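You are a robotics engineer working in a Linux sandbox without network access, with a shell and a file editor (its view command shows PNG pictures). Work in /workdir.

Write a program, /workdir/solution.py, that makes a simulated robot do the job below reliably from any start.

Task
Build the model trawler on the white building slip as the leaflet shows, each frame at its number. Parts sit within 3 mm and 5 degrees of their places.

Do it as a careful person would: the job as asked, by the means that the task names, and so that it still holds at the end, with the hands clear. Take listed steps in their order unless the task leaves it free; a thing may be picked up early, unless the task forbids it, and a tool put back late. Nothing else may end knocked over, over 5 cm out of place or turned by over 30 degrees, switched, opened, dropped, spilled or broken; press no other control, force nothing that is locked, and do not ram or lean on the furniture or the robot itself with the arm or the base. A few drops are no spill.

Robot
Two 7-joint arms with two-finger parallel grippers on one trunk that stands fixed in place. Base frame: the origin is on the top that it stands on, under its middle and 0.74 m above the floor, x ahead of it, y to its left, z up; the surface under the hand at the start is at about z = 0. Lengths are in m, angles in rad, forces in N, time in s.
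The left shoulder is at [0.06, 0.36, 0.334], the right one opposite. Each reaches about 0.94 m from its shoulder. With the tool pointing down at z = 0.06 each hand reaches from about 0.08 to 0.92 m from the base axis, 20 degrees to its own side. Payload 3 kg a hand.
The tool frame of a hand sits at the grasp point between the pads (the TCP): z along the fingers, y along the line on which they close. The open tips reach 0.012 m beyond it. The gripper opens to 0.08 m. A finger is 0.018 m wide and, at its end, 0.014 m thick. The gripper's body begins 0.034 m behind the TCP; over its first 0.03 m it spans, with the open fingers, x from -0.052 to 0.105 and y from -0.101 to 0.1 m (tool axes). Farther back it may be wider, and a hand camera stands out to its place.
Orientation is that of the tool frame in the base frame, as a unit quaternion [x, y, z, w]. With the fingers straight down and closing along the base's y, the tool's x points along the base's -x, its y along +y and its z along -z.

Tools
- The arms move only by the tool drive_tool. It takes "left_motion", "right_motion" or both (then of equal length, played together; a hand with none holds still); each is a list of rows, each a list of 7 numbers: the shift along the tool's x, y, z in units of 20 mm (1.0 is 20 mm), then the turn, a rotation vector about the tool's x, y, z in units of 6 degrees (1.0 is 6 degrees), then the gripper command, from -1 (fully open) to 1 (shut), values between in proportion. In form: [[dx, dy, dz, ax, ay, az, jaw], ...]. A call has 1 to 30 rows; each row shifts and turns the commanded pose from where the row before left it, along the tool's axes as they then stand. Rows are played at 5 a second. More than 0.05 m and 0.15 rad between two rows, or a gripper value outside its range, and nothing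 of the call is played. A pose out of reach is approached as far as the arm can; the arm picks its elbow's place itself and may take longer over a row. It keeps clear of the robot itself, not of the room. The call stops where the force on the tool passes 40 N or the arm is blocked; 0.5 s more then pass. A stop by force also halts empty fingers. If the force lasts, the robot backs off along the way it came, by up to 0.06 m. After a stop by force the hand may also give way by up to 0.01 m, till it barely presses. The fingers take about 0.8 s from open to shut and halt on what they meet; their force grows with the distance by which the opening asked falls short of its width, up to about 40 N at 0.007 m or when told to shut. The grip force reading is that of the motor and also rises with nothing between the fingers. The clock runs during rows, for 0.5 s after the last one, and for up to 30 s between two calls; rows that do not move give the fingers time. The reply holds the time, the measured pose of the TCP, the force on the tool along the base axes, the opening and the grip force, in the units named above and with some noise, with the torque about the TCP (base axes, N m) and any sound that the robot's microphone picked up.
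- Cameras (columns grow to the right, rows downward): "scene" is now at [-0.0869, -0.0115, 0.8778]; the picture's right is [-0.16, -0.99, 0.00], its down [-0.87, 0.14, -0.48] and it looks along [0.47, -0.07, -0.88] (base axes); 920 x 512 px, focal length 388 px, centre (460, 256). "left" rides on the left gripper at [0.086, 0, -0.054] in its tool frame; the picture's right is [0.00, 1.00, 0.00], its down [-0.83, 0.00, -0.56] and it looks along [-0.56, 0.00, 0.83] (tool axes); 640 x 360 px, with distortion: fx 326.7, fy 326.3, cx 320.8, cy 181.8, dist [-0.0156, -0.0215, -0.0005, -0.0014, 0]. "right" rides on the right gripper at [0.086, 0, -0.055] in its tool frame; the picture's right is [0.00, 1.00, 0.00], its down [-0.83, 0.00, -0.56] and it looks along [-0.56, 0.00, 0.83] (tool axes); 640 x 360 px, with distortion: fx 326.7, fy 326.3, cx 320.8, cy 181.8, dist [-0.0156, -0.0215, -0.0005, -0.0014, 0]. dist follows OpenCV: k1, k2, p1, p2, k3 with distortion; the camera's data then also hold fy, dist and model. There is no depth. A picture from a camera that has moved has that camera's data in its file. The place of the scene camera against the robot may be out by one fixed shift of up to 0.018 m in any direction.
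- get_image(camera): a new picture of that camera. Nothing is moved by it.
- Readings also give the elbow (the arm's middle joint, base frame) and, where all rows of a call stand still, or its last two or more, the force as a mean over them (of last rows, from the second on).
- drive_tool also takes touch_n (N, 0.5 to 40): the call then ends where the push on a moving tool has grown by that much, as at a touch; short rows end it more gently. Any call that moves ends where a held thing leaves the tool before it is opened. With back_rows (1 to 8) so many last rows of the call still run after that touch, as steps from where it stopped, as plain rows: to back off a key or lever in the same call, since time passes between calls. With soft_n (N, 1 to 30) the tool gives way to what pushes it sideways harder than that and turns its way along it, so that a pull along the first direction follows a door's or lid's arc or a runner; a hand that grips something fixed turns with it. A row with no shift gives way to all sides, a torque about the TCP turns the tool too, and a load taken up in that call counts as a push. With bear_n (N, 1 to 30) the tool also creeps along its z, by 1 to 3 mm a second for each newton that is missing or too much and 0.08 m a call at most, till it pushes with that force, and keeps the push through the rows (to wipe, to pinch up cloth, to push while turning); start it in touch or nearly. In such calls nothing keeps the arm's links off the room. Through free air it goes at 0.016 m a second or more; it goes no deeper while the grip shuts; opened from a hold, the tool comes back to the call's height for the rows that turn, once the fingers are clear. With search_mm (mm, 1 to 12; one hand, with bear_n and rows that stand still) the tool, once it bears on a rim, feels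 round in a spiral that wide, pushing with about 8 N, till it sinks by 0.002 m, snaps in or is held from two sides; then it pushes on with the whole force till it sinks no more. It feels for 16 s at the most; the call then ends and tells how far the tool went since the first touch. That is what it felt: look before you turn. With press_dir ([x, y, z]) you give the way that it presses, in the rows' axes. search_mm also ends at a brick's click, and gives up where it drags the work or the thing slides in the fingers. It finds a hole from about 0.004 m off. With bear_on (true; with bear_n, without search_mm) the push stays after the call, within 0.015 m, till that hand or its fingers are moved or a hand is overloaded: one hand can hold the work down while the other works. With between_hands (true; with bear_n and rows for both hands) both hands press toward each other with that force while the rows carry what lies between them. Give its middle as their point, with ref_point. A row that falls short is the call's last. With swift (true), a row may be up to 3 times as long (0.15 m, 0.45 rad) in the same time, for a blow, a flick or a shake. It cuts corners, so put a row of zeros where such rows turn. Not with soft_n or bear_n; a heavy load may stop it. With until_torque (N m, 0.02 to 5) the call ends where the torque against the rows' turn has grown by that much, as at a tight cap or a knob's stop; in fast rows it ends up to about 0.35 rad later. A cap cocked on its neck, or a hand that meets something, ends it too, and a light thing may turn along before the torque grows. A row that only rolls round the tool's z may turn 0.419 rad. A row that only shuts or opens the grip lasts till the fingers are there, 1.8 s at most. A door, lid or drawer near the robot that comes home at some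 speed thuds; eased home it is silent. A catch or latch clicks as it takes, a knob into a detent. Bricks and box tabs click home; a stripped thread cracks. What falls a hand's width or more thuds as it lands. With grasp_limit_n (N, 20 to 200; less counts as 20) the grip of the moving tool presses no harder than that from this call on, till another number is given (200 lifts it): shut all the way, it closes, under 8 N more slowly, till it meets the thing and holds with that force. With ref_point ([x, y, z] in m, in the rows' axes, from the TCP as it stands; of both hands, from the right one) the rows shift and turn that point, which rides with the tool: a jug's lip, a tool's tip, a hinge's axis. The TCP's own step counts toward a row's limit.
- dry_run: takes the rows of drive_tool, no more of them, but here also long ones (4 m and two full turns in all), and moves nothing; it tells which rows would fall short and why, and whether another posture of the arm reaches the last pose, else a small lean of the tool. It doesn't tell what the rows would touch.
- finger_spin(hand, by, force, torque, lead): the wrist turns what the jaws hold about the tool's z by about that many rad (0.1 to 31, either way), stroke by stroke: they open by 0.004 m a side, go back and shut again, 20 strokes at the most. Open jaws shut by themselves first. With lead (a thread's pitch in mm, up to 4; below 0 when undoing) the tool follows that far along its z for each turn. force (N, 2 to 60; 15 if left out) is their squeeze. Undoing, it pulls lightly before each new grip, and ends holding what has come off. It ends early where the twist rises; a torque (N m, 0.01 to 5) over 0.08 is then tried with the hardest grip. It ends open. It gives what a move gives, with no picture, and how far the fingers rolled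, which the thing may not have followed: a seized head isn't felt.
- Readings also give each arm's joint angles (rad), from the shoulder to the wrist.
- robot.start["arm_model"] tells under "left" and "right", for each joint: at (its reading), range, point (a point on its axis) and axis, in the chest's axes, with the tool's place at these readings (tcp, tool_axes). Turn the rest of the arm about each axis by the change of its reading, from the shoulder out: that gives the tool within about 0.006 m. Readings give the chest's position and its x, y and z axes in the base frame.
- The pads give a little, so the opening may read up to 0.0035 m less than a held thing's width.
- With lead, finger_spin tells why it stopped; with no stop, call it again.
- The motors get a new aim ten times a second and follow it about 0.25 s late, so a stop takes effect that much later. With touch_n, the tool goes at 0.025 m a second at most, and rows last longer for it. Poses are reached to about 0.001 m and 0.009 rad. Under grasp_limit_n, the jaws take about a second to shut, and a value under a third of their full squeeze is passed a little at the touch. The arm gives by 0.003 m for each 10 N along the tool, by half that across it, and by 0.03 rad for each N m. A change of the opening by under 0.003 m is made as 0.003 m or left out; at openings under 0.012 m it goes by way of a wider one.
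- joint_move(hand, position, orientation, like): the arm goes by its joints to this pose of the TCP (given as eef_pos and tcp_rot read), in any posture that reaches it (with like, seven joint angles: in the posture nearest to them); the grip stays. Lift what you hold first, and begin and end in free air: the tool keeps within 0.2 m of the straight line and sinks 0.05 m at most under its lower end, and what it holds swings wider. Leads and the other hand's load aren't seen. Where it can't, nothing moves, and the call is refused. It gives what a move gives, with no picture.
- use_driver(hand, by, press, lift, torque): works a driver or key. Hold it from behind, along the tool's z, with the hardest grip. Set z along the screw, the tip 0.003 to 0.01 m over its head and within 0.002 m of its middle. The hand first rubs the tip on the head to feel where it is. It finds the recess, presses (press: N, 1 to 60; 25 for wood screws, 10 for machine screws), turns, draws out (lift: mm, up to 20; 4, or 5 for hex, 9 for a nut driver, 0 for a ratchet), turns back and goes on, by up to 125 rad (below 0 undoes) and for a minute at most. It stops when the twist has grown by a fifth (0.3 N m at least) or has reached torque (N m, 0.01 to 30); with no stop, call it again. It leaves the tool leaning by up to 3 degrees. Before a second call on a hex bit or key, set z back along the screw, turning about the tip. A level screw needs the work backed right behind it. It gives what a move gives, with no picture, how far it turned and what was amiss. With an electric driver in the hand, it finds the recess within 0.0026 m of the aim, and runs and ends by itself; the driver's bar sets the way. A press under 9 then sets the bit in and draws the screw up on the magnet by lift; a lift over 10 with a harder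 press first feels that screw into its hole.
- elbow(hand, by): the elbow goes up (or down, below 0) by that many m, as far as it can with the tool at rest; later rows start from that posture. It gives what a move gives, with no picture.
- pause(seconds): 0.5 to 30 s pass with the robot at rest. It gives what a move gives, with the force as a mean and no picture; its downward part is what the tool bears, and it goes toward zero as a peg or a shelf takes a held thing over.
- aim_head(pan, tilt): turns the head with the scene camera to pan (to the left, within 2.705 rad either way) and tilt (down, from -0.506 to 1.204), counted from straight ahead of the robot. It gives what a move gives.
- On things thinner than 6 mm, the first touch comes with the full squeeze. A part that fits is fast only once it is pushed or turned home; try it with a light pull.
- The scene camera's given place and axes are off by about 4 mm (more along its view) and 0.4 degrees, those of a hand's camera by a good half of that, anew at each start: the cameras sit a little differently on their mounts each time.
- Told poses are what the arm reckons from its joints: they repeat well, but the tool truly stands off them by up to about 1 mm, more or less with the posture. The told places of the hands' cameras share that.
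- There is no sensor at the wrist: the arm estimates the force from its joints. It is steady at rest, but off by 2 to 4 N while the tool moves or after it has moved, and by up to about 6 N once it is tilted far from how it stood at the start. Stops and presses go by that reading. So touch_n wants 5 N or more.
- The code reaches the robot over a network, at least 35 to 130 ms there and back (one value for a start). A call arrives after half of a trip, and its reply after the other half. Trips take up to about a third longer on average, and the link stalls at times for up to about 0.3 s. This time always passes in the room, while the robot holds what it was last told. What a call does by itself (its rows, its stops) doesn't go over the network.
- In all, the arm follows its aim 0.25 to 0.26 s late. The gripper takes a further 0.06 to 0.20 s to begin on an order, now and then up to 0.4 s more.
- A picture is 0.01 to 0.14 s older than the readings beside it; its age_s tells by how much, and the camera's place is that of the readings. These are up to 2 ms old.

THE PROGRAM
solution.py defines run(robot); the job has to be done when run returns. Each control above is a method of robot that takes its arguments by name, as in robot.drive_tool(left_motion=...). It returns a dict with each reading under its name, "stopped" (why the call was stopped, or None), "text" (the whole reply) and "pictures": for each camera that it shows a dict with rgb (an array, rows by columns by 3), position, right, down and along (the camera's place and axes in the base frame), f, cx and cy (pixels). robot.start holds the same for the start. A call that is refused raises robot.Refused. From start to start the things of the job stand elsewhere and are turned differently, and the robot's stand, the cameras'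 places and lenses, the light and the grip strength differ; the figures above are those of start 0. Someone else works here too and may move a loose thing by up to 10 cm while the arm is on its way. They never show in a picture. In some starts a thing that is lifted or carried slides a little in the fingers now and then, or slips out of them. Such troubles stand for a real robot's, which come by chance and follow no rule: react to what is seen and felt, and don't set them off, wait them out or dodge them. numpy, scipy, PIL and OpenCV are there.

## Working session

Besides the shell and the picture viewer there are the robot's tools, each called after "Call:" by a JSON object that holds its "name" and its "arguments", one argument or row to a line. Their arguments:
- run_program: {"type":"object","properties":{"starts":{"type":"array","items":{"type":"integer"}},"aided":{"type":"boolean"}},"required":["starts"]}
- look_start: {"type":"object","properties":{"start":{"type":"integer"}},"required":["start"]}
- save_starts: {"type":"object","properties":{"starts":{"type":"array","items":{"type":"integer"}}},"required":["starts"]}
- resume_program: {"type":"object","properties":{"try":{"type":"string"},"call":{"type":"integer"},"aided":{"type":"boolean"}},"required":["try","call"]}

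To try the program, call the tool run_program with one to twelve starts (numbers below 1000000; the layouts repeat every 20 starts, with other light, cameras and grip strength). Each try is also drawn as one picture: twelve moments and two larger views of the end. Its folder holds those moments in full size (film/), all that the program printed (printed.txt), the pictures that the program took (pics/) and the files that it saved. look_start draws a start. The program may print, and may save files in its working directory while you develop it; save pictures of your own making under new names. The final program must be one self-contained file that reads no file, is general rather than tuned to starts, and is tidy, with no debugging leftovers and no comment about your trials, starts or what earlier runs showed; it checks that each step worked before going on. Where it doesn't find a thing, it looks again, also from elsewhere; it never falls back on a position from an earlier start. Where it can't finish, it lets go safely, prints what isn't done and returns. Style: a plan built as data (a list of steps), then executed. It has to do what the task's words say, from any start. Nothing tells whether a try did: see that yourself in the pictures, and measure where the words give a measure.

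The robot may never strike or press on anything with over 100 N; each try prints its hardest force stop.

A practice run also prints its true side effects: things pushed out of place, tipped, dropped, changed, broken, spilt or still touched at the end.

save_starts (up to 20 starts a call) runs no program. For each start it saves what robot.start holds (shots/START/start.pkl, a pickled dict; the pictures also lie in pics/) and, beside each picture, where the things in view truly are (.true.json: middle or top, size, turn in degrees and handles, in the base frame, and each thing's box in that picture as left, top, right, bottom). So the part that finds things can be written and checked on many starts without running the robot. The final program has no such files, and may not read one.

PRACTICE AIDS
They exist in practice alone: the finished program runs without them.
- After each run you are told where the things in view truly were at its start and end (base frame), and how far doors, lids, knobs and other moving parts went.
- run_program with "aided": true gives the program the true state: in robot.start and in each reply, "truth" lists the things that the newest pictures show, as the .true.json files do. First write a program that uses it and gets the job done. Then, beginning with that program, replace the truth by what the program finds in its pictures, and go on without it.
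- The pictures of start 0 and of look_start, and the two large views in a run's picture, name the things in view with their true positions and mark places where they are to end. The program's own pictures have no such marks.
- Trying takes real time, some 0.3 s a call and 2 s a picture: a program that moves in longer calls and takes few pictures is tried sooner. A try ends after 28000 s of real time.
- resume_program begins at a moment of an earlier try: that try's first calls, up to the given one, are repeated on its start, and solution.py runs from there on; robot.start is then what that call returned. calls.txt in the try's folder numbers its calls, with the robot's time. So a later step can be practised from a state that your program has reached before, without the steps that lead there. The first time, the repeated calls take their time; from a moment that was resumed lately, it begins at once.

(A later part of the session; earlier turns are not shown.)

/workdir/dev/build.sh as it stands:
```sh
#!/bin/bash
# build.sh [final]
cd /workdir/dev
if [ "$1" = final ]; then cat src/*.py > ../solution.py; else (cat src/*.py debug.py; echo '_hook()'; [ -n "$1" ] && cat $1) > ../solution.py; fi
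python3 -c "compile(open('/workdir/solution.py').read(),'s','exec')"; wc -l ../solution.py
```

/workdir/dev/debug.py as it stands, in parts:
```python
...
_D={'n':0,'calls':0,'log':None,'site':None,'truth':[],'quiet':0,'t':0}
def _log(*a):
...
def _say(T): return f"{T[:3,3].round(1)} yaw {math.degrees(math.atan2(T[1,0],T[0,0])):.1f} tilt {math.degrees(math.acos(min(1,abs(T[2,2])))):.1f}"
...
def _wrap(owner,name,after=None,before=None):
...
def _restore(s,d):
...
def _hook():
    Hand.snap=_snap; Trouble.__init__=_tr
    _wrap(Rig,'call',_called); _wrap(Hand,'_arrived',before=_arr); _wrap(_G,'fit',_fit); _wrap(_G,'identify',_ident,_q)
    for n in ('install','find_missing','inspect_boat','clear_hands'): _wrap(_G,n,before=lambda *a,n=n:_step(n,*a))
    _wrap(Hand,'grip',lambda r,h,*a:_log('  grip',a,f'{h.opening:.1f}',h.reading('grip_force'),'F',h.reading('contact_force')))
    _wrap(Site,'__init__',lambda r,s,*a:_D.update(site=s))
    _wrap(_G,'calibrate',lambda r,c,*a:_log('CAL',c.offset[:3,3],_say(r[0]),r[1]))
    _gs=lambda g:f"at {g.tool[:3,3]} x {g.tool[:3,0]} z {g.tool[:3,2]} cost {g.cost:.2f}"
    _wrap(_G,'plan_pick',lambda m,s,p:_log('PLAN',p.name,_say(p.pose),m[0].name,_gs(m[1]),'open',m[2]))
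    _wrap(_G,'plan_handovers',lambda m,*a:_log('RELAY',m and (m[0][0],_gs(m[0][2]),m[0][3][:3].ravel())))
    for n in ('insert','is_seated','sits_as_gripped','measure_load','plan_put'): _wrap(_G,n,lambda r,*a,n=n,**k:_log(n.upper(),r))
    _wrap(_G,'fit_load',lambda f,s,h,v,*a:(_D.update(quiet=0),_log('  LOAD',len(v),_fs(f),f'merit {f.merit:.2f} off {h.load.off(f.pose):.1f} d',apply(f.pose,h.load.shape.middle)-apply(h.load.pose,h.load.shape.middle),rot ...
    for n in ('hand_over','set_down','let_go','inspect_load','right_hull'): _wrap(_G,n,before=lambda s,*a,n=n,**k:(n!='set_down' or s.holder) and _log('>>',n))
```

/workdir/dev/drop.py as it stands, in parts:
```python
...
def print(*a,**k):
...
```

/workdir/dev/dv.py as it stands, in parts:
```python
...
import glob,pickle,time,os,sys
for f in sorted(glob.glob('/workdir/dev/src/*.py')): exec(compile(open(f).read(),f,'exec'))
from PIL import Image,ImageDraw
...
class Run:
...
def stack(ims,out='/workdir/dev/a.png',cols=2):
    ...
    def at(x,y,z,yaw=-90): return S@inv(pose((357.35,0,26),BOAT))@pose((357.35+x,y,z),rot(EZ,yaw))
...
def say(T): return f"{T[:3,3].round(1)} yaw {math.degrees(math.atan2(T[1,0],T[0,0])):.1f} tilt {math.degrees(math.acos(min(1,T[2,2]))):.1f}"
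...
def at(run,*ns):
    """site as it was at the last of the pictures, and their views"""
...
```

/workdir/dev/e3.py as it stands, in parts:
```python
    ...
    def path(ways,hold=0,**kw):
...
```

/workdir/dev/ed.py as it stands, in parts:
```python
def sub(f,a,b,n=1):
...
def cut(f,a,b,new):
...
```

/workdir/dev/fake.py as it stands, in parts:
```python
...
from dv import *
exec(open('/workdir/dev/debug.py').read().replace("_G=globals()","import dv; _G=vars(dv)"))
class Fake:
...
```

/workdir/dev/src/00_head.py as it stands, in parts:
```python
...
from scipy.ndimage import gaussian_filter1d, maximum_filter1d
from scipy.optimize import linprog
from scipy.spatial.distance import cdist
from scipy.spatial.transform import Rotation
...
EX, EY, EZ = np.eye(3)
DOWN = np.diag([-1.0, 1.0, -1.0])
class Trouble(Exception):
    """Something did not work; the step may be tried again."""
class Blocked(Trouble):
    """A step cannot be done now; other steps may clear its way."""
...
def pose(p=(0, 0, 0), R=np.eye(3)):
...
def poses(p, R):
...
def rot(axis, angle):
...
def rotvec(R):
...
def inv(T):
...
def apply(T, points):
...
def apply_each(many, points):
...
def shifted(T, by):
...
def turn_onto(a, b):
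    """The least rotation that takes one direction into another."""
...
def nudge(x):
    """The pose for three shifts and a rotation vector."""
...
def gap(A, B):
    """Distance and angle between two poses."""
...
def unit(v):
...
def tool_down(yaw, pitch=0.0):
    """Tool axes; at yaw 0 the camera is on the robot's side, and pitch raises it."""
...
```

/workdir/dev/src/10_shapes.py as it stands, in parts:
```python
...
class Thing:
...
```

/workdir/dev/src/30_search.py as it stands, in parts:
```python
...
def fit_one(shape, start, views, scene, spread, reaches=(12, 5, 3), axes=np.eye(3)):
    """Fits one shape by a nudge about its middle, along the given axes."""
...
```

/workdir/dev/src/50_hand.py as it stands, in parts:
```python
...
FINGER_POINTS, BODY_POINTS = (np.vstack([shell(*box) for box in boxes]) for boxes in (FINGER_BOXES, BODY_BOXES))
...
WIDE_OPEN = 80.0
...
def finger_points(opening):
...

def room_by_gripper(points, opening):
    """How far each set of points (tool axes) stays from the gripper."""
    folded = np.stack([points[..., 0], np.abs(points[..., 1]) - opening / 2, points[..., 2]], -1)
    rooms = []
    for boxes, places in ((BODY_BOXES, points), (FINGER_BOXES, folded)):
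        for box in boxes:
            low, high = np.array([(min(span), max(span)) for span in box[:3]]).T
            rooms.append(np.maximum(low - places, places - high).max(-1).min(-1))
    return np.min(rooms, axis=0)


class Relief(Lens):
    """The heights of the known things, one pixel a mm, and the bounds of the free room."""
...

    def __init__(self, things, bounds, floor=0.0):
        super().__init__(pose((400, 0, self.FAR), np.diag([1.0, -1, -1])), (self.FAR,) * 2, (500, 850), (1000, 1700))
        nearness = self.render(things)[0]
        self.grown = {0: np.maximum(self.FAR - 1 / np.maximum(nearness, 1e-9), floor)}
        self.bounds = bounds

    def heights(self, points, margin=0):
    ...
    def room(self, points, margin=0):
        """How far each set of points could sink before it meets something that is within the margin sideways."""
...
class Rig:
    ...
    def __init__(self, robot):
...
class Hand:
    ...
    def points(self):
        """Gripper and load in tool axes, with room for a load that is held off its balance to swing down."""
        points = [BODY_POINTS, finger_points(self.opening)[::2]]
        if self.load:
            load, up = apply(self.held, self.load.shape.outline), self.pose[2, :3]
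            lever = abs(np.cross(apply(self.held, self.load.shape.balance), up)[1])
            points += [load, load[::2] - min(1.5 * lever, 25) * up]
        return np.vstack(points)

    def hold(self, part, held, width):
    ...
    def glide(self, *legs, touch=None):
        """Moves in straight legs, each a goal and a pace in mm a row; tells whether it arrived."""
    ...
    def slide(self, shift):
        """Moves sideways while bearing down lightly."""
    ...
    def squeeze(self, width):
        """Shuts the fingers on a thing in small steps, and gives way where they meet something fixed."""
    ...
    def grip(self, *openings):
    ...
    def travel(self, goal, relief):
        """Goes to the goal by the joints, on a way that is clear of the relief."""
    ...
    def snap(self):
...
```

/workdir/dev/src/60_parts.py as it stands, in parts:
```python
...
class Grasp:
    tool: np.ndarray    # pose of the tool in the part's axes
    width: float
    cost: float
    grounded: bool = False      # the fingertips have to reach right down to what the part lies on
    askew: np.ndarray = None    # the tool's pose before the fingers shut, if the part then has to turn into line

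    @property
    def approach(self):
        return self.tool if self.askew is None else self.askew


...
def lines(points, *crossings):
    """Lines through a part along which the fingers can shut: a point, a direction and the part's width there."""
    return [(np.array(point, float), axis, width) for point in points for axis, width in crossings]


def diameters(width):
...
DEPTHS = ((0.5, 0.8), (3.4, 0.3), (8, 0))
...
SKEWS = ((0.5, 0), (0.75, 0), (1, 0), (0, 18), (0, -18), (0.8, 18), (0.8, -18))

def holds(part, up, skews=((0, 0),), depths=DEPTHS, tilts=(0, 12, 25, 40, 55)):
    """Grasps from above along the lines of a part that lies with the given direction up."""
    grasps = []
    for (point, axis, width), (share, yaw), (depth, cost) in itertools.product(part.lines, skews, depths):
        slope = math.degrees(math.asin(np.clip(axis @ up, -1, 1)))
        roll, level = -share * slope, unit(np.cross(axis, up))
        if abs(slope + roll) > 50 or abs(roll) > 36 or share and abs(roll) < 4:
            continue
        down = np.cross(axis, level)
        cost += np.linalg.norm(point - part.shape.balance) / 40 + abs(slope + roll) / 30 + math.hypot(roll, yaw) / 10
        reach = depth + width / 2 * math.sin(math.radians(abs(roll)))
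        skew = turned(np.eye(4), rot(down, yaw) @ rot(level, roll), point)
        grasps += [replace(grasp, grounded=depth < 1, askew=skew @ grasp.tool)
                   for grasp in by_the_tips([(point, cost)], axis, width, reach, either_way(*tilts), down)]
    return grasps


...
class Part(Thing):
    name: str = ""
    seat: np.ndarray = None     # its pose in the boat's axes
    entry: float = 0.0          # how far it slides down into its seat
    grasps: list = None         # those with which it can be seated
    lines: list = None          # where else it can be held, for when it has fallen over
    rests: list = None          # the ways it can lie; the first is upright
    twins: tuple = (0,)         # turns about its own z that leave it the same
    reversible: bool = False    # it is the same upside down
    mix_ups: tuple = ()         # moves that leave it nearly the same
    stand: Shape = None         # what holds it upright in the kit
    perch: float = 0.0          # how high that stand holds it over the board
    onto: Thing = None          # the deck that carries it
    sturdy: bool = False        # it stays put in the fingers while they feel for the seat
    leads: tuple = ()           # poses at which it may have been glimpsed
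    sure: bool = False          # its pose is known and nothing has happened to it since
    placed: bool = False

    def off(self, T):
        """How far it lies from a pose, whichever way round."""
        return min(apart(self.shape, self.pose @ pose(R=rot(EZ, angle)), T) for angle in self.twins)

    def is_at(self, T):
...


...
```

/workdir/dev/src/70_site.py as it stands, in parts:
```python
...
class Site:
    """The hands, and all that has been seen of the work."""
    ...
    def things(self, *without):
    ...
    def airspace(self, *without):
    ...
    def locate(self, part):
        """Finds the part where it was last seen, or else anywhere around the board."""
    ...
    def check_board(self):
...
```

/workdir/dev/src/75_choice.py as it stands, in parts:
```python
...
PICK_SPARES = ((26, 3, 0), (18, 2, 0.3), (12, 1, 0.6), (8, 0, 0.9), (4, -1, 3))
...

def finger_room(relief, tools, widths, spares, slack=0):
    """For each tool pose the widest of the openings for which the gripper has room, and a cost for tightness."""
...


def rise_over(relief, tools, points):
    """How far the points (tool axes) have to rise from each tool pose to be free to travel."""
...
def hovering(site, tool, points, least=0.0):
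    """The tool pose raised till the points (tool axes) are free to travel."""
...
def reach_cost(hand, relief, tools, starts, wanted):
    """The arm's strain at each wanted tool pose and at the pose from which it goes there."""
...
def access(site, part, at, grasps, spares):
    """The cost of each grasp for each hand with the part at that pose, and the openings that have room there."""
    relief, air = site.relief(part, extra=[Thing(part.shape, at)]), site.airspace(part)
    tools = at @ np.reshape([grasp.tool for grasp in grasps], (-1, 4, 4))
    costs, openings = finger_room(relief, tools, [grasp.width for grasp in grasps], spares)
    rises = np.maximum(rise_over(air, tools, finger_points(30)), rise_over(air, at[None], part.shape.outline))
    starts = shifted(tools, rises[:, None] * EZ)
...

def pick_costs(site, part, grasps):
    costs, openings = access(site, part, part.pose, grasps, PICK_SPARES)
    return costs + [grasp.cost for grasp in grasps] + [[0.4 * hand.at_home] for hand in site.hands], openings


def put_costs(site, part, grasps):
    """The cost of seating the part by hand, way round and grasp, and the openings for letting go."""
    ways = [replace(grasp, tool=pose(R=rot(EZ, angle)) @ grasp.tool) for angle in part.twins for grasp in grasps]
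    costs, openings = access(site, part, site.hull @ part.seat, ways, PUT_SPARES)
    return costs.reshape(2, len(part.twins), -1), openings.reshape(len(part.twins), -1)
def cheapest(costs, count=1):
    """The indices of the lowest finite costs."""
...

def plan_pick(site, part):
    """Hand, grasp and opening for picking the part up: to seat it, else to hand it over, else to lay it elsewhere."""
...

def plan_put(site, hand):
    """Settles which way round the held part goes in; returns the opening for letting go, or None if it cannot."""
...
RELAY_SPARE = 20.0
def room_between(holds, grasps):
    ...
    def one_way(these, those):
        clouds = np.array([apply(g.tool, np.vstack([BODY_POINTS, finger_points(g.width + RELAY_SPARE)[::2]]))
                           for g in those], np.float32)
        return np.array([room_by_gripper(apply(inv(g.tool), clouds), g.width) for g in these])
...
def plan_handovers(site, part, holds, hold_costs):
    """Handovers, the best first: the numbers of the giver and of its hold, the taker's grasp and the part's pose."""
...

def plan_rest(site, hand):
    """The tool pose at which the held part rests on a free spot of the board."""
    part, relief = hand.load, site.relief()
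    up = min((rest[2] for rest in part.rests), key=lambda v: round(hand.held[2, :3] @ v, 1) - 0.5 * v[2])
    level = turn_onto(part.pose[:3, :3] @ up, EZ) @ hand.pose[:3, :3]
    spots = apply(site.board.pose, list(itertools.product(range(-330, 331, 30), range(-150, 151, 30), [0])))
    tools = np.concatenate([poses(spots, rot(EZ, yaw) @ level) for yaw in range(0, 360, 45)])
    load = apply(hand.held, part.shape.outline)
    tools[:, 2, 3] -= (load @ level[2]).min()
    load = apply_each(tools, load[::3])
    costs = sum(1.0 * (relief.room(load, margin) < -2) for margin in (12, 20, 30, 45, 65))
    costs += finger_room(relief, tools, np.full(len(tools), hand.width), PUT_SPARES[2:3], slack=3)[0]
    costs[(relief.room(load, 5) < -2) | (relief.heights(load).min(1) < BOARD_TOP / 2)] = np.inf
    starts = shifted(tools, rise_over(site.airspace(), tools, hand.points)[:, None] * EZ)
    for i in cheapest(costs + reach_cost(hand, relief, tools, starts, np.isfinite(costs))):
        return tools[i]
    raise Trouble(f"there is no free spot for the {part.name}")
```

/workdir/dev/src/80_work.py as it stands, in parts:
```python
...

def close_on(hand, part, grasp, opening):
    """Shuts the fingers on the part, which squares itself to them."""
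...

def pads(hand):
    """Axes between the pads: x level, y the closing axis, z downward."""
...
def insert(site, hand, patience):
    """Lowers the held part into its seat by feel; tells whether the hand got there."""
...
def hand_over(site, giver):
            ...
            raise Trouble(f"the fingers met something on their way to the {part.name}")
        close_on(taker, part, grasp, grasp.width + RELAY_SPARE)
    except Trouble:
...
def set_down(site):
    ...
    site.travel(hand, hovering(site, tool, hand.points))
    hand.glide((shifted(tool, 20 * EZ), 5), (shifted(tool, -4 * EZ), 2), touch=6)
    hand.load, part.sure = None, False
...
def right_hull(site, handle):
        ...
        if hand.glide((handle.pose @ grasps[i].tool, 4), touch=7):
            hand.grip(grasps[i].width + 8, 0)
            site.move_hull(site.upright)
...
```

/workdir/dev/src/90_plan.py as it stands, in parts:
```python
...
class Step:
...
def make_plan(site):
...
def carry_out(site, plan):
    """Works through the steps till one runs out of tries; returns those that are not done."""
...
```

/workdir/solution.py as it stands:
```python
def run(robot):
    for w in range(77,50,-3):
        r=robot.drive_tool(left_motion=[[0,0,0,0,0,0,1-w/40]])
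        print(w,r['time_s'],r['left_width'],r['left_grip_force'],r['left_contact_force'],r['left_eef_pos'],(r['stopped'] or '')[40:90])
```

```bash
cd /workdir/dev; cat > /tmp/e1.py <<'EOF'
import sys; sys.path.insert(0,'/workdir/dev')
from ed import *
sub('src/00_head.py',"from scipy.optimize import linprog\n","")
sub('src/60_parts.py',"""    return [(np.array(point, float), axis, width) for point in points for axis, width in crossings]
""","""    return [(np.array(point, float), axis, width)
            for point in points for axis, width in crossings if width < WIDE_OPEN - 6]
""")
sub('src/60_parts.py',"""    sure: bool = False ""","""    tried: tuple = ()           # tool poses, in its own axes, with which it has been reached for
    sure: bool = False """)
sub('src/60_parts.py',"""def holds(part, up, skews=((0, 0),), depths=DEPTHS, tilts=(0, 12, 25, 40, 55)):
    \"\"\"Grasps from above along the lines of a part that lies with the given direction up.\"\"\"
    grasps = []
""","""def holds(part, skews=((0, 0),), depths=DEPTHS, tilts=(0, 12, 25, 40, 55)):
    \"\"\"Grasps from above along the lines of a part, however it lies.\"\"\"
    grasps, up = [], part.pose[2, :3]
""")
sub('src/50_hand.py',"""def room_by_gripper(""","""def gripper_points(opening):
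    return np.vstack([BODY_POINTS, finger_points(min(opening, WIDE_OPEN))[::2]])


def room_by_gripper(""")
sub('src/50_hand.py',"points = [BODY_POINTS, finger_points(self.opening)[::2]]","points = [gripper_points(self.opening)]")
f='src/75_choice.py'
sub(f,"""np.array([apply(g.tool, np.vstack([BODY_POINTS, finger_points(g.width + RELAY_SPARE)[::2]]))
                           for g in those], np.float32)""","np.array([apply(g.tool, gripper_points(g.width + RELAY_SPARE)) for g in those], np.float32)")
cut(f,"def finger_room(","def rise_over(",'''def finger_room(relief, way, width, spares, slack=0):
    """The cost of tightness along a way of tool poses, and the widest opening for which the gripper has room there."""
    body = np.vstack(apply_each(way, BODY_POINTS))
    if way[0, 2, 2] < 0 and relief.room(body, 2) >= 3:
        for spare, margin, cost in spares:
            opening = min(width + spare, WIDE_OPEN)
            if relief.room(apply_each(way, finger_points(opening)), margin).min() > 0.5 - slack:
                return cost + 0.6 * (relief.room(body, 12) < 8) + 0.8 * (relief.room(body, 6) < 3), opening
    return np.inf, 0


def lead_in(tool, by=25):
    """The pose from which the fingers come down to a grasp, along their pads."""
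    return shifted(tool, by * unit(EZ - tool[2, 1] * tool[:3, 1]))


def clears_part(part, grasp, opening):
    """Whether the gripper gets to the grasp, and shuts there, without meeting the part elsewhere."""
    tool, skin = part.pose @ grasp.approach, part.shape.skin
    way = [tool, lead_in(tool, 12)] + [shifted(lead_in(tool), rise * EZ) for rise in (0, 15, 35)]
    return (room_by_gripper(apply(inv(grasp.tool), skin), grasp.width + 2) > 0
            and all(room_by_gripper(apply(inv(T) @ part.pose, skin), min(opening, WIDE_OPEN)) > 1 for T in way))


def hold_room(relief, part, grasp):
    """Like finger_room for a fallen part, under which the fingers may reach; the relief is that of all else."""
    tool, slack = part.pose @ grasp.approach, 1.5 * grasp.grounded
    if relief.room(apply(tool, finger_points(grasp.width + 2)), -1) < -slack:
        return np.inf, 0
    spares = (spare for spare in PICK_SPARES if clears_part(part, grasp, grasp.width + spare[0]))
    return finger_room(relief, np.array([tool, lead_in(tool)]), grasp.width, spares, slack)


''')
sub(f,"""    relief, air = site.relief(part, extra=[Thing(part.shape, at)]), site.airspace(part)
    tools = at @ np.reshape([grasp.tool for grasp in grasps], (-1, 4, 4))
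    costs, openings = finger_room(relief, tools, [grasp.width for grasp in grasps], spares)
""","""    relief, others, air = site.relief(part, extra=[Thing(part.shape, at)]), site.relief(part), site.airspace(part)
    tools = at @ np.reshape([grasp.approach for grasp in grasps], (-1, 4, 4))
    rooms = [finger_room(relief, tool[None], grasp.width, spares) if grasp.askew is None
             else hold_room(others, part, grasp) for grasp, tool in zip(grasps, tools)]
    costs, openings = np.reshape(rooms, (-1, 2)).T
""")
cut(f,"def pick_costs(","def put_costs(",'''def pick_costs(site, part, grasps):
    """The cost of picking the part up by hand and grasp, and the openings; a grasp costs more each time it is tried."""
    costs, openings = access(site, part, part.pose, grasps, PICK_SPARES)
    costs += [grasp.cost + 0.7 * sum((np.abs(grasp.approach - T) < (0.3, 0.3, 0.3, 10)).all() for T in part.tried)
              for grasp in grasps]
    return costs + [[0.4 * hand.at_home] for hand in site.hands], openings


''')
cut(f,"def plan_pick(","def plan_put(",'''def is_covered(site, part):
    """Whether another part reaches over this one, so that it would be lifted along."""
    own, others = (Relief(things).grown[0] for things in ([part], set(site.things(part)) & set(site.parts)))
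    return cv2.erode(np.uint8((own > 0) & (others > own + 2)), np.ones((3, 3))).any()


def plan_pick(site, part):
    """Hand, grasp and opening for picking the part up: to seat it, else to hand it over, else to lay it elsewhere."""
    if is_covered(site, part):
        return None
    costs, openings = pick_costs(site, part, part.grasps)
    for h, i in cheapest(costs + put_costs(site, part, part.grasps)[0].min(1)):
        return site.hands[h], part.grasps[i], openings[i]
    for grasps in (part.grasps + holds(part), holds(part, SKEWS)):
        costs, openings = pick_costs(site, part, grasps)
        for h, i, *_ in plan_handovers(site, part, grasps, costs) or cheapest(costs):
            return site.hands[h], grasps[i], openings[i]
    return None


# Shifts by direction and length over which a part may be dragged.
DRAGS = np.array([rot(EZ, yaw) @ EX for yaw in range(0, 360, 15)])[:, None] * np.arange(0, 181, 2.5)[:, None]


def can_sweep(relief, points, shifts, margin, least_room):
    """Whether the points have room all the way to each of the shifts."""
    return np.array([np.minimum.accumulate(relief.room(points + row[:, None], margin)) for row in shifts]) > least_room


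def drag_gains(relief, part, shifts):
    """How much freer the part would lie after each of the shifts."""
    rim, shifts = apply(part.pose, part.shape.outline[::2]), shifts[..., None, :]
    grippers = [apply(part.pose @ grasp.tool, gripper_points(grasp.width + 12)[::3])
                for grasp in holds(part, depths=DEPTHS[:1], tilts=[0]) if clears_part(part, grasp, grasp.width + 12)]
    choices = sum(relief.room(points + shifts, 4) > -1.5 for points in grippers)
    crowding = sum((relief.heights(rim + shifts, margin) > rim[:, 2].min() + 3).mean(-1) for margin in (5, 15, 30))
    overhang = (relief.heights(rim + shifts) < BOARD_TOP / 2).mean(-1)
    costs = 2 / (1 + choices) + crowding + overhang + np.linalg.norm(shifts, axis=(-1, -2)) / 200
    return costs[:, :1] - costs


def plan_drag(site, part):
    """Hand, tool pose and shift for dragging the part by the shut fingertips to where it lies freer."""
    relief, own, shifts = site.relief(part), Relief([part]), DRAGS[:, ::4]
    skin, gripper = apply(part.pose, part.shape.skin), gripper_points(0)
    loose = skin[relief.room(skin[:, None], -1) > -2]
    gains = drag_gains(relief, part, shifts) * can_sweep(relief, loose, DRAGS, -1, -2.5)[:, ::4]
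    tops = skin[np.abs(own.room(skin[:, None], -1)) < 2.5]
    tops = tops[np.unique(tops[:, :2] // max(12, part.shape.radius / 6), axis=0, return_index=True)[1]]
    tools = np.concatenate([poses(tops, tool_down(yaw, pitch)) for yaw in range(0, 360, 45) for pitch in (0, 25)])
    tools[:, 2, 3] -= own.room(apply_each(tools, gripper))
    options = np.array([gains * can_sweep(relief, apply(tool, gripper[::3]), shifts, 4, 1) for tool in tools])
    best = options.max((1, 2))
    costs = np.linalg.norm((tools[:, :3, 3] - apply(part.pose, part.shape.balance))[:, :2], axis=1) / 80
    costs += 3 * (1 + tools[:, 2, 2]) - best
    starts = shifted(tools, rise_over(site.airspace(), tools, gripper)[:, None] * EZ)
    for h, i in cheapest(costs + [reach_cost(hand, relief, tools, starts, best > 0.1) for hand in site.hands]):
        return site.hands[h], tools[i], shifts.reshape(-1, 3)[options[i].argmax()]
    raise Blocked(f"no hand can get at the {part.name}")


''')
cut(f,"def plan_rest(",None,'''def plan_rest(site, hand):
    """The tool pose at which the held part rests on a free spot of the board, or as close over it as can be."""
    part, relief = hand.load, site.relief()
    spots = apply(site.board.pose, list(itertools.product(range(-330, 331, 30), range(-150, 151, 30), [0])))
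    steady = min((rest[2] for rest in part.rests), key=lambda v: round(hand.held[2, :3] @ v, 1) - 0.5 * v[2])
    levels = [turn_onto(part.pose[:3, :3] @ steady, EZ) @ hand.pose[:3, :3], DOWN]
    tools = np.concatenate([poses(spots, rot(EZ, yaw) @ level) for level in levels for yaw in range(0, 360, 45)])
    outline = apply(hand.held, part.shape.outline[::2])
    tools[:, 2, 3] -= relief.room(apply_each(tools, np.vstack([outline, gripper_points(hand.width + 16)])), 4)
    load = apply_each(tools, outline)
    costs = (load[..., 2].min(1) - BOARD_TOP) / 3 + np.repeat((0, 2), len(tools) // 2)
    costs += sum(1.0 * (relief.heights(load, margin).max(1) > BOARD_TOP + 2) for margin in (5, 12, 20, 30, 45, 65))
    costs[relief.heights(load).min(1) < BOARD_TOP / 2] = np.inf
    starts = shifted(tools, rise_over(site.airspace(), tools, hand.points)[:, None] * EZ)
    for i in cheapest(costs + reach_cost(hand, relief, tools, starts, np.isfinite(costs))):
        return tools[i]
    raise Trouble(f"there is no free spot for the {part.name}")


''')
sub('src/50_hand.py',"def __init__(self, things, bounds, floor=0.0):","def __init__(self, things, bounds=None, floor=0.0):")
f='src/80_work.py'
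cut(f,"def close_on(","def pads(",'''def close_on(hand, part, grasp):
    """Shuts the fingers on the part, which squares itself to them."""
    opening, leeway = hand.asked, 0 if grasp.askew is None else 3
    hand.squeeze(grasp.width)
    if not -4.5 - leeway < hand.opening - grasp.width < 2 + leeway or hand.opening < 2:
        hand.grip(opening)
        raise Trouble(f"the fingers did not close on the {part.name} as planned")
    miss = inv(hand.pose) @ part.pose @ grasp.tool
    squared = nudge(np.r_[miss[:3, 3], rotvec(miss[:3, :3])] * (1, 0, 1, 0, 1, 0))
    hand.hold(part, squared @ inv(grasp.tool), grasp.width)


def reach_for(site, hand, part, approach, opening):
    """Brings the hand over a tool pose (part axes) and makes sure that the part is still there; returns that pose."""
    points = np.vstack([gripper_points(opening), finger_points(hand.opening)])
    try:
        site.travel(hand, hovering(site, lead_in(part.pose @ approach), points, 15))
    finally:
        part.sure = False
    hand.grip(opening or WIDE_OPEN)
    seen = fit_one(part.shape, part.pose, [hand.snap()], site.things(part), (2, 2, 0.3, 0.3, 0.3, 2))
    if not seen.sound or part.off(seen.pose) > 5:
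        raise Trouble(f"the {part.name} is not where it was")
    part.pose = seen.pose
    return part.pose @ approach


def drag(site, part):
    """Drags a part that cannot be picked up where it lies, and finds it again."""
    hand, tool, shift = plan_drag(site, part)
    tool = reach_for(site, hand, part, inv(part.pose) @ tool, 0)
    hand.grip(0)
    hand.glide((shifted(tool, 8 * EZ), 5), (shifted(tool, -4 * EZ), 1.5), touch=5)
    if gap(hand.pose, tool)[0] > 5:
        raise Trouble(f"the fingers met something on their way to the {part.name}")
    hand.slide(shift)
    part.pose = shifted(part.pose, (hand.pose - tool)[:3, 3] * (1, 1, 0))
    site.check_board()
    site.locate(part)


def pick_up(site, part):
    for drags_left in (3, 2, 1, 0):
        plan = plan_pick(site, part)
        if plan:
            break
        if not drags_left:
            raise Blocked(f"the {part.name} does not come free")
        drag(site, part)
    hand, grasp, opening = plan
    tool = reach_for(site, hand, part, grasp.approach, opening)
    part.tried += (grasp.approach,)
    if not hand.glide((lead_in(tool), 5), (tool, 4), touch=7) and gap(hand.pose, tool)[0] > 2:
        raise Trouble(f"the fingers met something on their way to the {part.name}")
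    if grasp.grounded:
        hand.glide((shifted(tool, -5 * EZ), 0.6), touch=5)
        hand.glide((shifted(hand.aim, 0.5 * EZ), 1))
    close_on(hand, part, grasp)
    hand.glide((lead_in(hand.aim, 15), 8), (hovering(site, lead_in(hand.aim, 15), hand.points), 8))


''')
sub(f,"close_on(taker, part, grasp, grasp.width + RELAY_SPARE)","close_on(taker, part, grasp)")
sub(f,"hand.grip(grasps[i].width + 8, 0)","hand.squeeze(grasps[i].width)")
sub(f,"(shifted(tool, -4 * EZ), 2), touch=6)","(shifted(tool, -6 * EZ), 2), touch=6)")
sub('debug.py',"lambda m,s,p:_log('PLAN',p.name,_say(p.pose),m[0].name,_gs(m[1]),'open',m[2]))","lambda m,s,p:m and _log('PLAN',p.name,_say(p.pose),m[0].name,_gs(m[1]),'open',m[2]))\n    _wrap(_G,'plan_drag',lambda m,s,p:_log('>> DRAG',m[0].name[0],m[2].round()[:2].tolist()))")
sub('debug.py',"""cost {g.cost:.2f}\"""","""w {g.width} cost {g.cost:.2f} {'' if g.askew is None else 'hold skew %.0f'%gap(g.askew,g.tool)[1]} {'grounded'*g.grounded}\"""")
EOF
python3 /tmp/e1.py; cat > c1.py <<'EOF'
from dv import *
CASES=[('016_start40',20,'keel'),('016_start41',18,'keel'),('016_start41',54,'keel'),('016_start47',20,'keel'),('016_start43',72,'stringer'),('016_start43',108,'fore'),('016_start44',228,'stringer'),('016_start44',200,'frame'),('016_start42',249,'frame'),('016_start46',57,'frame'),('016_start42',20,'frame'),('016_start45',20,'frame'),('015_start26',22,'frame')]
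def odd(s,name):
    ps=[p for p in s.parts if name in p.name and not p.placed and p.pose is not None]
    return [p for p in ps if not any(t.shape is p.stand and p.off(t.pose)<3 for t in s.stands)]
if __name__=='__main__':
  for run,n,name in CASES[int(sys.argv[1])::int(sys.argv[2])]:
    s,(v,)=at(run,n)
    for p in odd(s,name):
        p.sure=True; t=time.time(); m=plan_pick(s,p); t1=time.time()-t
        print(run,n,p.name,say(p.pose),'covered',is_covered(s,p),f'{t1:.1f}s',end=' ')
        if m: g=m[1]; T=p.pose@g.approach; print('PICK',m[0].name,g.tool[:3,3],'w',g.width,'open',m[2],f'cost {g.cost:.1f}','skew',None if g.askew is None else round(gap(g.askew,g.tool)[1]),'y',T[:3,1],'z',T[:3,2],g.grounded)
        else:
            t=time.time()
            try: h,T,d=plan_drag(s,p); print('DRAG',h.name,T[:3,3],T[:3,2],d,f'{time.time()-t:.1f}s')
            except Blocked as e: print(e)
        sys.stdout.flush()
EOF
export OMP_NUM_THREADS=1 OPENBLAS_NUM_THREADS=1; python3 c1.py 0 2 > /tmp/a 2>&1 & python3 c1.py 1 2 > /tmp/b 2>&1; wait; cat /tmp/a /tmp/b
```

```text
016_start40 20 keel [285.4   0.2  19.3] yaw -91.5 tilt 97.3 covered False 1.2s DRAG left [315.33  -0.42  39.81] [ 0.  0. -1.] [ -0. -50.   0.] 2.9s
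016_start41 54 keel [293.5   0.5  15.7] yaw -90.4 tilt 105.2 covered False 1.1s DRAG left [337.62  -1.66  45.81] [ 0.  0. -1.] [-14.14  14.14   0.  ] 3.5s
016_start43 72 starboard stringer [215.4 224.9  18.8] yaw -89.9 tilt 142.0 covered False 7.4s PICK right [ 45.04   0.   -11.19] w 5 open 23.0 cost 4.5 skew 19 y [0.95 0.   0.33] z [ 0.33  0.   -0.95] True
016_start44 228 starboard stringer [283.5  40.3  15.1] yaw 90.2 tilt 0.1 covered False 3.0s PICK left [-102.01    0.     11.96] w 5 open 17.0 cost 6.3 skew 18 y [ 0.95 -0.31  0.  ] z [ 0.2   0.61 -0.77] False
016_start42 249 frame 3 [330.5   3.3  25.8] yaw 4.9 tilt 115.5 covered True 0.0s no hand can get at the frame 3
016_start42 249 frame 4 [438.3   7.   18.2] yaw -2.9 tilt 105.1 covered True 0.0s no hand can get at the frame 4
016_start42 249 frame 6 [ 311.  -102.2   12. ] yaw 156.5 tilt 90.0 covered False 2.1s DRAG left [ 339.68 -126.51   26.5 ] [ 0.  0. -1.] [-5.   -8.66  0.  ] 2.0s
016_start42 249 frame 7 [390.9 103.6  28. ] yaw 160.9 tilt 90.0 covered False 1.6s no hand can get at the frame 7
016_start42 20 frame 1 [354.7 323.8 142.5] yaw -20.4 tilt 0.1 covered False 0.8s PICK right [  0. -17.  -5.] w 4 open 30.0 cost 0.8 skew None y [ 0.94 -0.35  0.  ] z [ 0.  0. -1.] False
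015_start26 22 frame 1 [395.3 293.1  12. ] yaw -90.7 tilt 90.0 covered False 2.2s DRAG left [414.38 316.29  29.13] [ 0.    0.42 -0.91] [9.66 2.59 0.  ] 1.4s
016_start41 18 keel [338.    0.6  31.1] yaw -90.5 tilt 82.4 covered False 1.3s DRAG left [305.65  -1.64  43.56] [ 0.  0. -1.] [ -0. -60.   0.] 3.4s
016_start47 20 keel [276.1  98.9  27.8] yaw -90.0 tilt 90.0 covered False 0.9s DRAG right [305.12  80.    42.31] [ 0.  0. -1.] [-19.32   5.18   0.  ] 2.9s
016_start43 108 fore deck [437.7  27.8  43.8] yaw -96.2 tilt 46.9 covered False 3.3s PICK right [  0.   -16.44  21.43] w 38 open 50.0 cost 1.2 skew 0 y [-0.1  -0.96 -0.25] z [ 0.03  0.25 -0.97] False
016_start44 200 frame 3 [453.  185.1  16.2] yaw -168.9 tilt 82.5 covered False 1.8s no hand can get at the frame 3
016_start46 57 frame 3 [407.1 165.1  35.3] yaw 22.6 tilt 80.3 covered True 0.0s no hand can get at the frame 3
016_start45 20 frame 1 [354.9 330.4 142.4] yaw -15.4 tilt 0.5 covered False 0.7s PICK right [  0. -17.  -5.] w 4 open 30.0 cost 0.8 skew None y [ 0.96 -0.27 -0.  ] z [ 0.    0.01 -1.  ] False
```

```bash
cd /workdir/dev; sed -i "s/('016_start42',20,/('016_start42',22,/; s/('016_start45',20,/('016_start45',22,/" c1.py; cat > c2.py <<'EOF'
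from c1 import *
def top(s,p,extra=None,shift=None,title='',half=(130,130),k=1.5):
    H=s.relief(p).grown[0]; O=Relief([p]).grown[0]
    im=cv2.applyColorMap(np.uint8(np.clip(H*2.6,0,255)),cv2.COLORMAP_BONE)[...,::-1].copy(); im[O>0]=im[O>0]*0.5+np.array([255,120,0])*0.5
    px=lambda q:((q[...,:2]-(400,0))*(1,-1)+(500,850)).astype(int)
    if extra is not None:
        for q in px(extra): im[q[1],q[0]]=(0,255,0)
    c=px(apply(p.pose,p.shape.middle))
    if shift is not None: cv2.arrowedLine(im,tuple(c.tolist()),tuple((c+shift[:2]*(1,-1)).astype(int).tolist()),(255,0,255),1)
    if p.shape.radius>100: half=(200,200); k=0.975
    I=Image.fromarray(im[c[1]-half[1]:c[1]+half[1],c[0]-half[0]:c[0]+half[0]]).resize((int(2*half[0]*k),int(2*half[1]*k))); ImageDraw.Draw(I).text((2,2),title,fill=(255,255,0)); return I
if __name__=='__main__':
  ims=[]
  for i in map(int,sys.argv[1:]):
    run,n,name=CASES[i]; s,(v,)=at(run,n)
    for p in odd(s,name):
        p.sure=True; m=plan_pick(s,p); e=d=None
        if m: e=apply(p.pose@m[1].approach,gripper_points(m[2]))
        else:
            try: h,T,d=plan_drag(s,p); e=apply(T,gripper_points(0))
            except Blocked: pass
        ims.append(top(s,p,e,d,f'{run} {n} {p.name}'))
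  stack(ims,cols=4)
EOF
export OMP_NUM_THREADS=1 OPENBLAS_NUM_THREADS=1; python3 c2.py 0 1 2 7 8 9 10 11 12
```

```text
(no output)
```

View /workdir/dev/a.png

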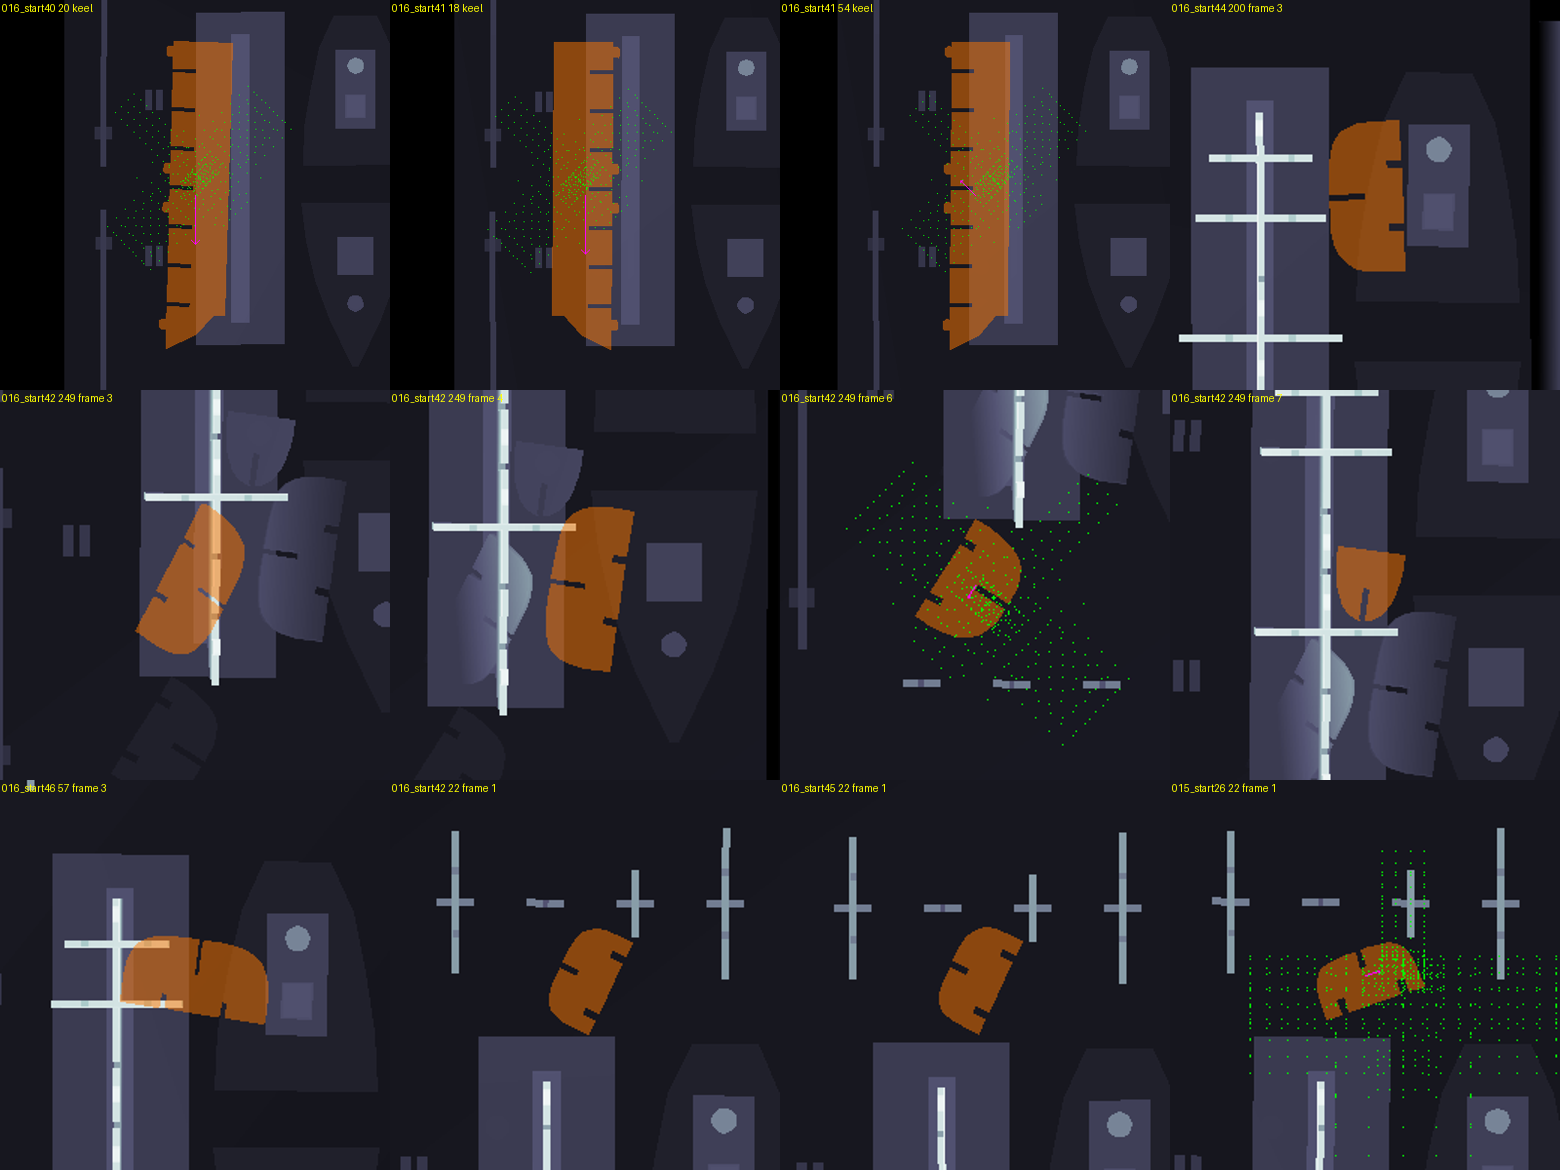

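```bash
cd /workdir/dev; cat > mkres.py <<'EOF'
"""mkres.py run snap|sCALL [steps] [extra.py]: solution.py that goes on from that picture (or state file)"""
import sys,pickle,glob,base64,os,zlib
run,n=sys.argv[1:3]; steps=int(sys.argv[3]) if len(sys.argv)>3 else 99
if n[0]=='s': call=int(n[1:]); site=pickle.load(open(f'/workdir/runs/{run}/state_{call:03d}.pk','rb'))
else:
    a=pickle.load(open(glob.glob(f'/workdir/runs/{run}/{int(n):03d}_*.pkl')[0],'rb')); site,call=a['site'],a['call']-1
st=pickle.load(open(f"/workdir/shots/{int(run.split('start')[1])%20}/start.pkl",'rb'))
blob=base64.b64encode(zlib.compress(pickle.dumps((site,{k:st[k] for k in('arm_model','chest position','chest axes')}))))
open('/tmp/res.py','w').write(f'''
import base64,zlib
def run(robot):
    d,st=_pk.loads(zlib.decompress(base64.b64decode({blob!r})))
    for k,v in st.items(): robot.start.setdefault(k,v)
    _D['calls']={call}
    site=Site(robot); _restore(site,d); site.in_doubt=True
    plan=[s for s in make_plan(site)[2:] if not (s.arguments and s.arguments[0].placed)]
    plan.sort(key=lambda s:(s.stage,bool(s.arguments) and s.arguments[0].sure))
    left=carry_out(site,plan[:{steps}])+carry_out(site,[Step(0,"take the hands away",clear_hands)])
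    print([s.title for s in left])
'''+(open(sys.argv[4]).read() if len(sys.argv)>4 else ''))
os.system('/workdir/dev/build.sh /tmp/res.py'); print('resume',run,'call',call)
os.system(f"grep -m1 -A1 '^ *{call}[ :.]' /workdir/runs/{run}/calls.txt | cut -c1-100")
EOF
python3 mkres.py 015_start26 17 1
```

```text
2371 ../solution.py
59 132.5 s drive_tool
60 132.6 s get_image
resume 015_start26 call 59
```

Call:
{"name": "resume_program", "arguments": {
  "try": "015_start26",
  "call": 59,
  "aided": true
}}

```text
start 26: the program ran to its end; ended at 246 s after 55 calls; force stops 0; side effects: none; picture: runs/023_start26/film.png
truly, at the start (base frame, m): plywood keel middle [0.269, 0.082, 0.044], turned -90.0 degrees; hull frame middle [0.357, 0.36, 0.042], turned 0.0 degrees; hull frame middle [0.297, -0.18, 0.038], turned 0.0 degrees; hull frame middle [0.477, 0.36, 0.036], turned 0.0 degrees; hull frame middle [0.417, -0.18, 0.036], turned 0.0 degrees; hull frame middle [0.297, 0.36, 0.036], turned 0.0 degrees; hull frame middle [0.357, -0.18, 0.036], turned 0.0 degrees; hull frame middle [0.417, 0.36, 0.037], turned 0.0 degrees; brown stringer middle [0.217, 0.225, 0.02], turned -90.0 degrees; brown stringer middle [0.217, -0.045, 0.02], turned -90.0 degrees; aft deck middle [0.475, 0.19, 0.031], turned -90.0 degrees; fore deck middle [0.475, -0.009, 0.02], turned -90.0 degrees; trawler wheelhouse middle [0.466, -0.309, 0.025], turned 140.0 degrees; trawler mast middle [0.487, -0.225, 0.055], turned -90.0 degrees; leaflet middle [0.642, 0.09, 0.133], turned -90.0 degrees; building slip middle [0.357, 0.1, 0.023], turned -90.0 degrees
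truly, at the end (base frame, m): plywood keel middle [0.357, 0.082, 0.06], turned -90.0 degrees; hull frame middle [0.39, 0.31, 0.012], turned -129.0 degrees; hull frame middle [0.297, -0.18, 0.038], turned 0.0 degrees; hull frame middle [0.477, 0.36, 0.036], turned 0.0 degrees; hull frame middle [0.417, -0.18, 0.036], turned 0.0 degrees; hull frame middle [0.297, 0.36, 0.036], turned 0.0 degrees; hull frame middle [0.357, -0.18, 0.036], turned 0.0 degrees; hull frame middle [0.417, 0.36, 0.037], turned 0.0 degrees; brown stringer middle [0.217, 0.225, 0.02], turned -90.0 degrees; brown stringer middle [0.217, -0.045, 0.02], turned -90.0 degrees; aft deck middle [0.475, 0.19, 0.031], turned -90.0 degrees; fore deck middle [0.475, -0.009, 0.02], turned -90.0 degrees; trawler wheelhouse middle [0.466, -0.309, 0.025], turned 140.0 degrees; trawler mast middle [0.487, -0.225, 0.055], turned -90.0 degrees
seat the frame 1: no hand can get at the frame 1
seat the frame 1: no hand can get at the frame 1
seat the frame 1: no hand can get at the frame 1
seat the frame 1: no hand can get at the frame 1
seat the frame 1: no hand can get at the frame 1
seat the frame 1: no hand can get at the frame 1
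seat the frame 1: no hand can get at the frame 1
seat the frame 1: no hand can get at the frame 1
['seat the frame 1']
```

```bash
cd /workdir; sed -n 1,62p runs/023_start26/log.txt | tr -s ' ' | grep -v " j [lr] " | cut -c1-190
```

```text
#59 t0 === STEP frame 1
#61 t134 SNAP 0 right check_board TRUE frame 1 d[ 57.5 32.5 -67.1] yaw 0.0 tilt 0 TRUE keel d[-0.1 -0.5 0.7] yaw -90.0 tilt 0
#63 t137 SNAP 1 right check_board TRUE frame 1 d[ 57.5 32.5 -67.1] yaw 0.0 tilt 0 TRUE keel d[-0.1 -0.5 0.7] yaw -90.0 tilt 0
#63 t137 FIT hull s0.62 m0.92 n1400 d [-0.02 0.18 0. -0. 0. -0.04] [357.5 100. 25.8] yaw -90.3 tilt 0.1
#63 t137 FIT hull s0.72 m0.92 n1400 d [ 0.11 0.33 -0.01 -0. 0. -0.38] [357.7 99.8 25.8] yaw -90.6 tilt 0.1
#63 t137 FIT slip s0.78 m0.94 n1220 d [ 0.03 0.29 -0.04 0. 0.03 -0.11] [357.6 99.9 25.7] yaw -90.3 tilt 0.1
#63 t137 FIT keel s0.80 m1.00 n691 d [ 0.07 -0.04 0.01 -0.13 0.04 -0.09] [357.6 99.8 25.8] yaw -90.4 tilt 0.0
#65 t140 SNAP 2 right examine TRUE frame 1 d[ 57.5 32.5 -67.1] yaw 0.0 tilt 0 TRUE keel d[-0.4 -0.3 0.7] yaw -90.0 tilt 0
#67 t143 SNAP 3 right examine TRUE frame 1 d[ 57.5 32.5 -67.1] yaw 0.0 tilt 0 TRUE keel d[-0.4 -0.3 0.7] yaw -90.0 tilt 0
#67 t143 IDENT frame 1 1.0s s0.56 m0.89 n333 [395.5 292.8 12. ] yaw 99.1 tilt 90.0 | s0.56 m0.87 n331 [395.5 292.7 12. ] yaw -88.5 tilt 90.0 | s0.55 m0.88 n332 [395.5 292.7 12. ] yaw 101.1 t
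#67 t143 RELAY []
#67 t143 RELAY []
#67 t143 >> DRAG l [10.0, 0.0]
#71 t156 grip (80.0,) 80.0 0.1 F [2. 0.7 1.1]
#72 t156 SNAP 4 left reach_for TRUE frame 1 d[-0.6 0.3 -0. ] yaw -130.0 tilt 90 TRUE keel d[-0.4 -0.3 0.7] yaw -90.0 tilt 0
#72 t156 FIT frame 1 s0.58 m0.97 n189 d [-0.93 0.03 0.01 -0.02 -0. -0.22] [388.6 309.8 12. ] yaw -0.2 tilt 0.0
#73 t158 grip (0,) 0.0 20.5 F [1.8 0.8 0.8]
#74 t163 dT l [413.5 316.1 25.1] err [-0.4 0.3 4.1] [ 0. 0.2 -0.1] F [0.7 0.7 0.9] w0.0 eft hand): the force on the tool changed by as muc
#75 t164 d l [422.6 316.4 29.2] err [0. 0. 0.] [0. 0. 0.] F [-0.9 1.5 3.7] w0.0 
#76 t167 d l [422.6 316.4 138.2] err [ 0. 0.7 -1.7] [0. 0. 0.] F [ 0.5 0.2 -0.2] w0.0 
#78 t170 grip (80.0,) 80.0 0.0 F [ 1.3 -0.4 -0.3]
#79 t170 SNAP 5 left check_board TRUE frame 1 d[-7.8 -0.1 -0. ] yaw -129.0 tilt 90 TRUE keel d[-0.4 -0.3 0.7] yaw -90.0 tilt 0
#81 t173 SNAP 6 left check_board TRUE frame 1 d[-7.8 -0.1 -0. ] yaw -129.0 tilt 90 TRUE keel d[-0.4 -0.3 0.7] yaw -90.0 tilt 0
#81 t173 FIT hull s0.70 m0.91 n1400 d [ 0.03 -0.13 0. 0. -0. -0.01] [357.2 99.9 25.8] yaw -90.2 tilt 0.1
#81 t173 FIT hull s0.74 m0.92 n1400 d [ 0.15 -0.17 0.01 0. -0. -0.03] [357.2 99.8 25.8] yaw -90.2 tilt 0.1
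#81 t173 FIT slip s0.80 m0.94 n1081 d [ 0.09 -0.53 0.05 0. 0.02 0.1 ] [356.8 99.9 25.8] yaw -90.1 tilt 0.1
#81 t173 FIT keel s0.86 m0.99 n752 d [ 0.03 -0.01 0.21 0.18 0. 0.05] [356.8 99.8 26.1] yaw -90.1 tilt 0.2
#83 t176 SNAP 7 left examine TRUE frame 1 d[-7.8 -0.1 -0. ] yaw -129.0 tilt 90 TRUE keel d[ 0.3 -0.3 0.4] yaw -90.0 tilt 0
#85 t179 SNAP 8 left examine TRUE frame 1 d[-7.8 -0.1 -0. ] yaw -129.0 tilt 90 TRUE keel d[ 0.3 -0.3 0.4] yaw -90.0 tilt 0
#85 t179 IDENT frame 1 1.0s s0.63 m0.95 n311 [395.9 293.6 12.1] yaw 84.4 tilt 90.0 | s0.61 m0.95 n311 [396. 293.6 12.1] yaw -129.9 tilt 90.0 | s0.23 m0.88 n268 [392.1 293. 12. ] yaw 66.6 til
#85 t179 RELAY []
#85 t179 RELAY []
#85 t179 !!TROUBLE no hand can get at the frame 1
#85 t179 === STEP frame 1
#87 t186 SNAP 9 left check_board TRUE frame 1 d[ 0. -0.6 -0.1] yaw -129.0 tilt 90 TRUE keel d[ 0.3 -0.3 0.4] yaw -90.0 tilt 0
#89 t188 SNAP 10 left check_board TRUE frame 1 d[ 0. -0.6 -0.1] yaw -129.0 tilt 90 TRUE keel d[ 0.3 -0.3 0.4] yaw -90.0 tilt 0
#89 t188 FIT hull s0.79 m0.92 n1400 d [ 0.05 -0.31 -0. 0. 0. -0.03] [357. 99.9 25.8] yaw -90.2 tilt 0.1
#89 t188 FIT hull s0.81 m0.92 n1400 d [ 0.29 -0.49 -0.01 0. 0. 0.01] [356.8 99.7 25.8] yaw -90.2 tilt 0.1
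#89 t188 FIT slip s0.82 m0.93 n1317 d [ 0.23 -0.58 -0.12 -0. -0.01 0.09] [356.7 99.7 25.7] yaw -90.1 tilt 0.1
#89 t188 FIT keel s0.85 m1.00 n723 d [0.06 0.05 0.23 0.03 0.03 0.05] [356.8 99.7 25.9] yaw -90.1 tilt 0.2
#89 t188 RELAY []
#89 t188 RELAY []
#89 t188 !!TROUBLE no hand can get at the frame 1
#89 t188 === STEP frame 1
#91 t194 SNAP 11 left check_board TRUE frame 1 d[ 0. -0.6 -0.1] yaw -129.0 tilt 90 TRUE keel d[ 0.4 -0.2 0.6] yaw -90.0 tilt 0
#93 t197 SNAP 12 left check_board TRUE frame 1 d[ 0. -0.6 -0.1] yaw -129.0 tilt 90 TRUE keel d[ 0.4 -0.2 0.6] yaw -90.0 tilt 0
#93 t197 FIT hull s0.82 m0.92 n1400 d [ 0.08 -0.21 -0. 0. 0. -0.01] [357.1 99.9 25.8] yaw -90.2 tilt 0.1
```

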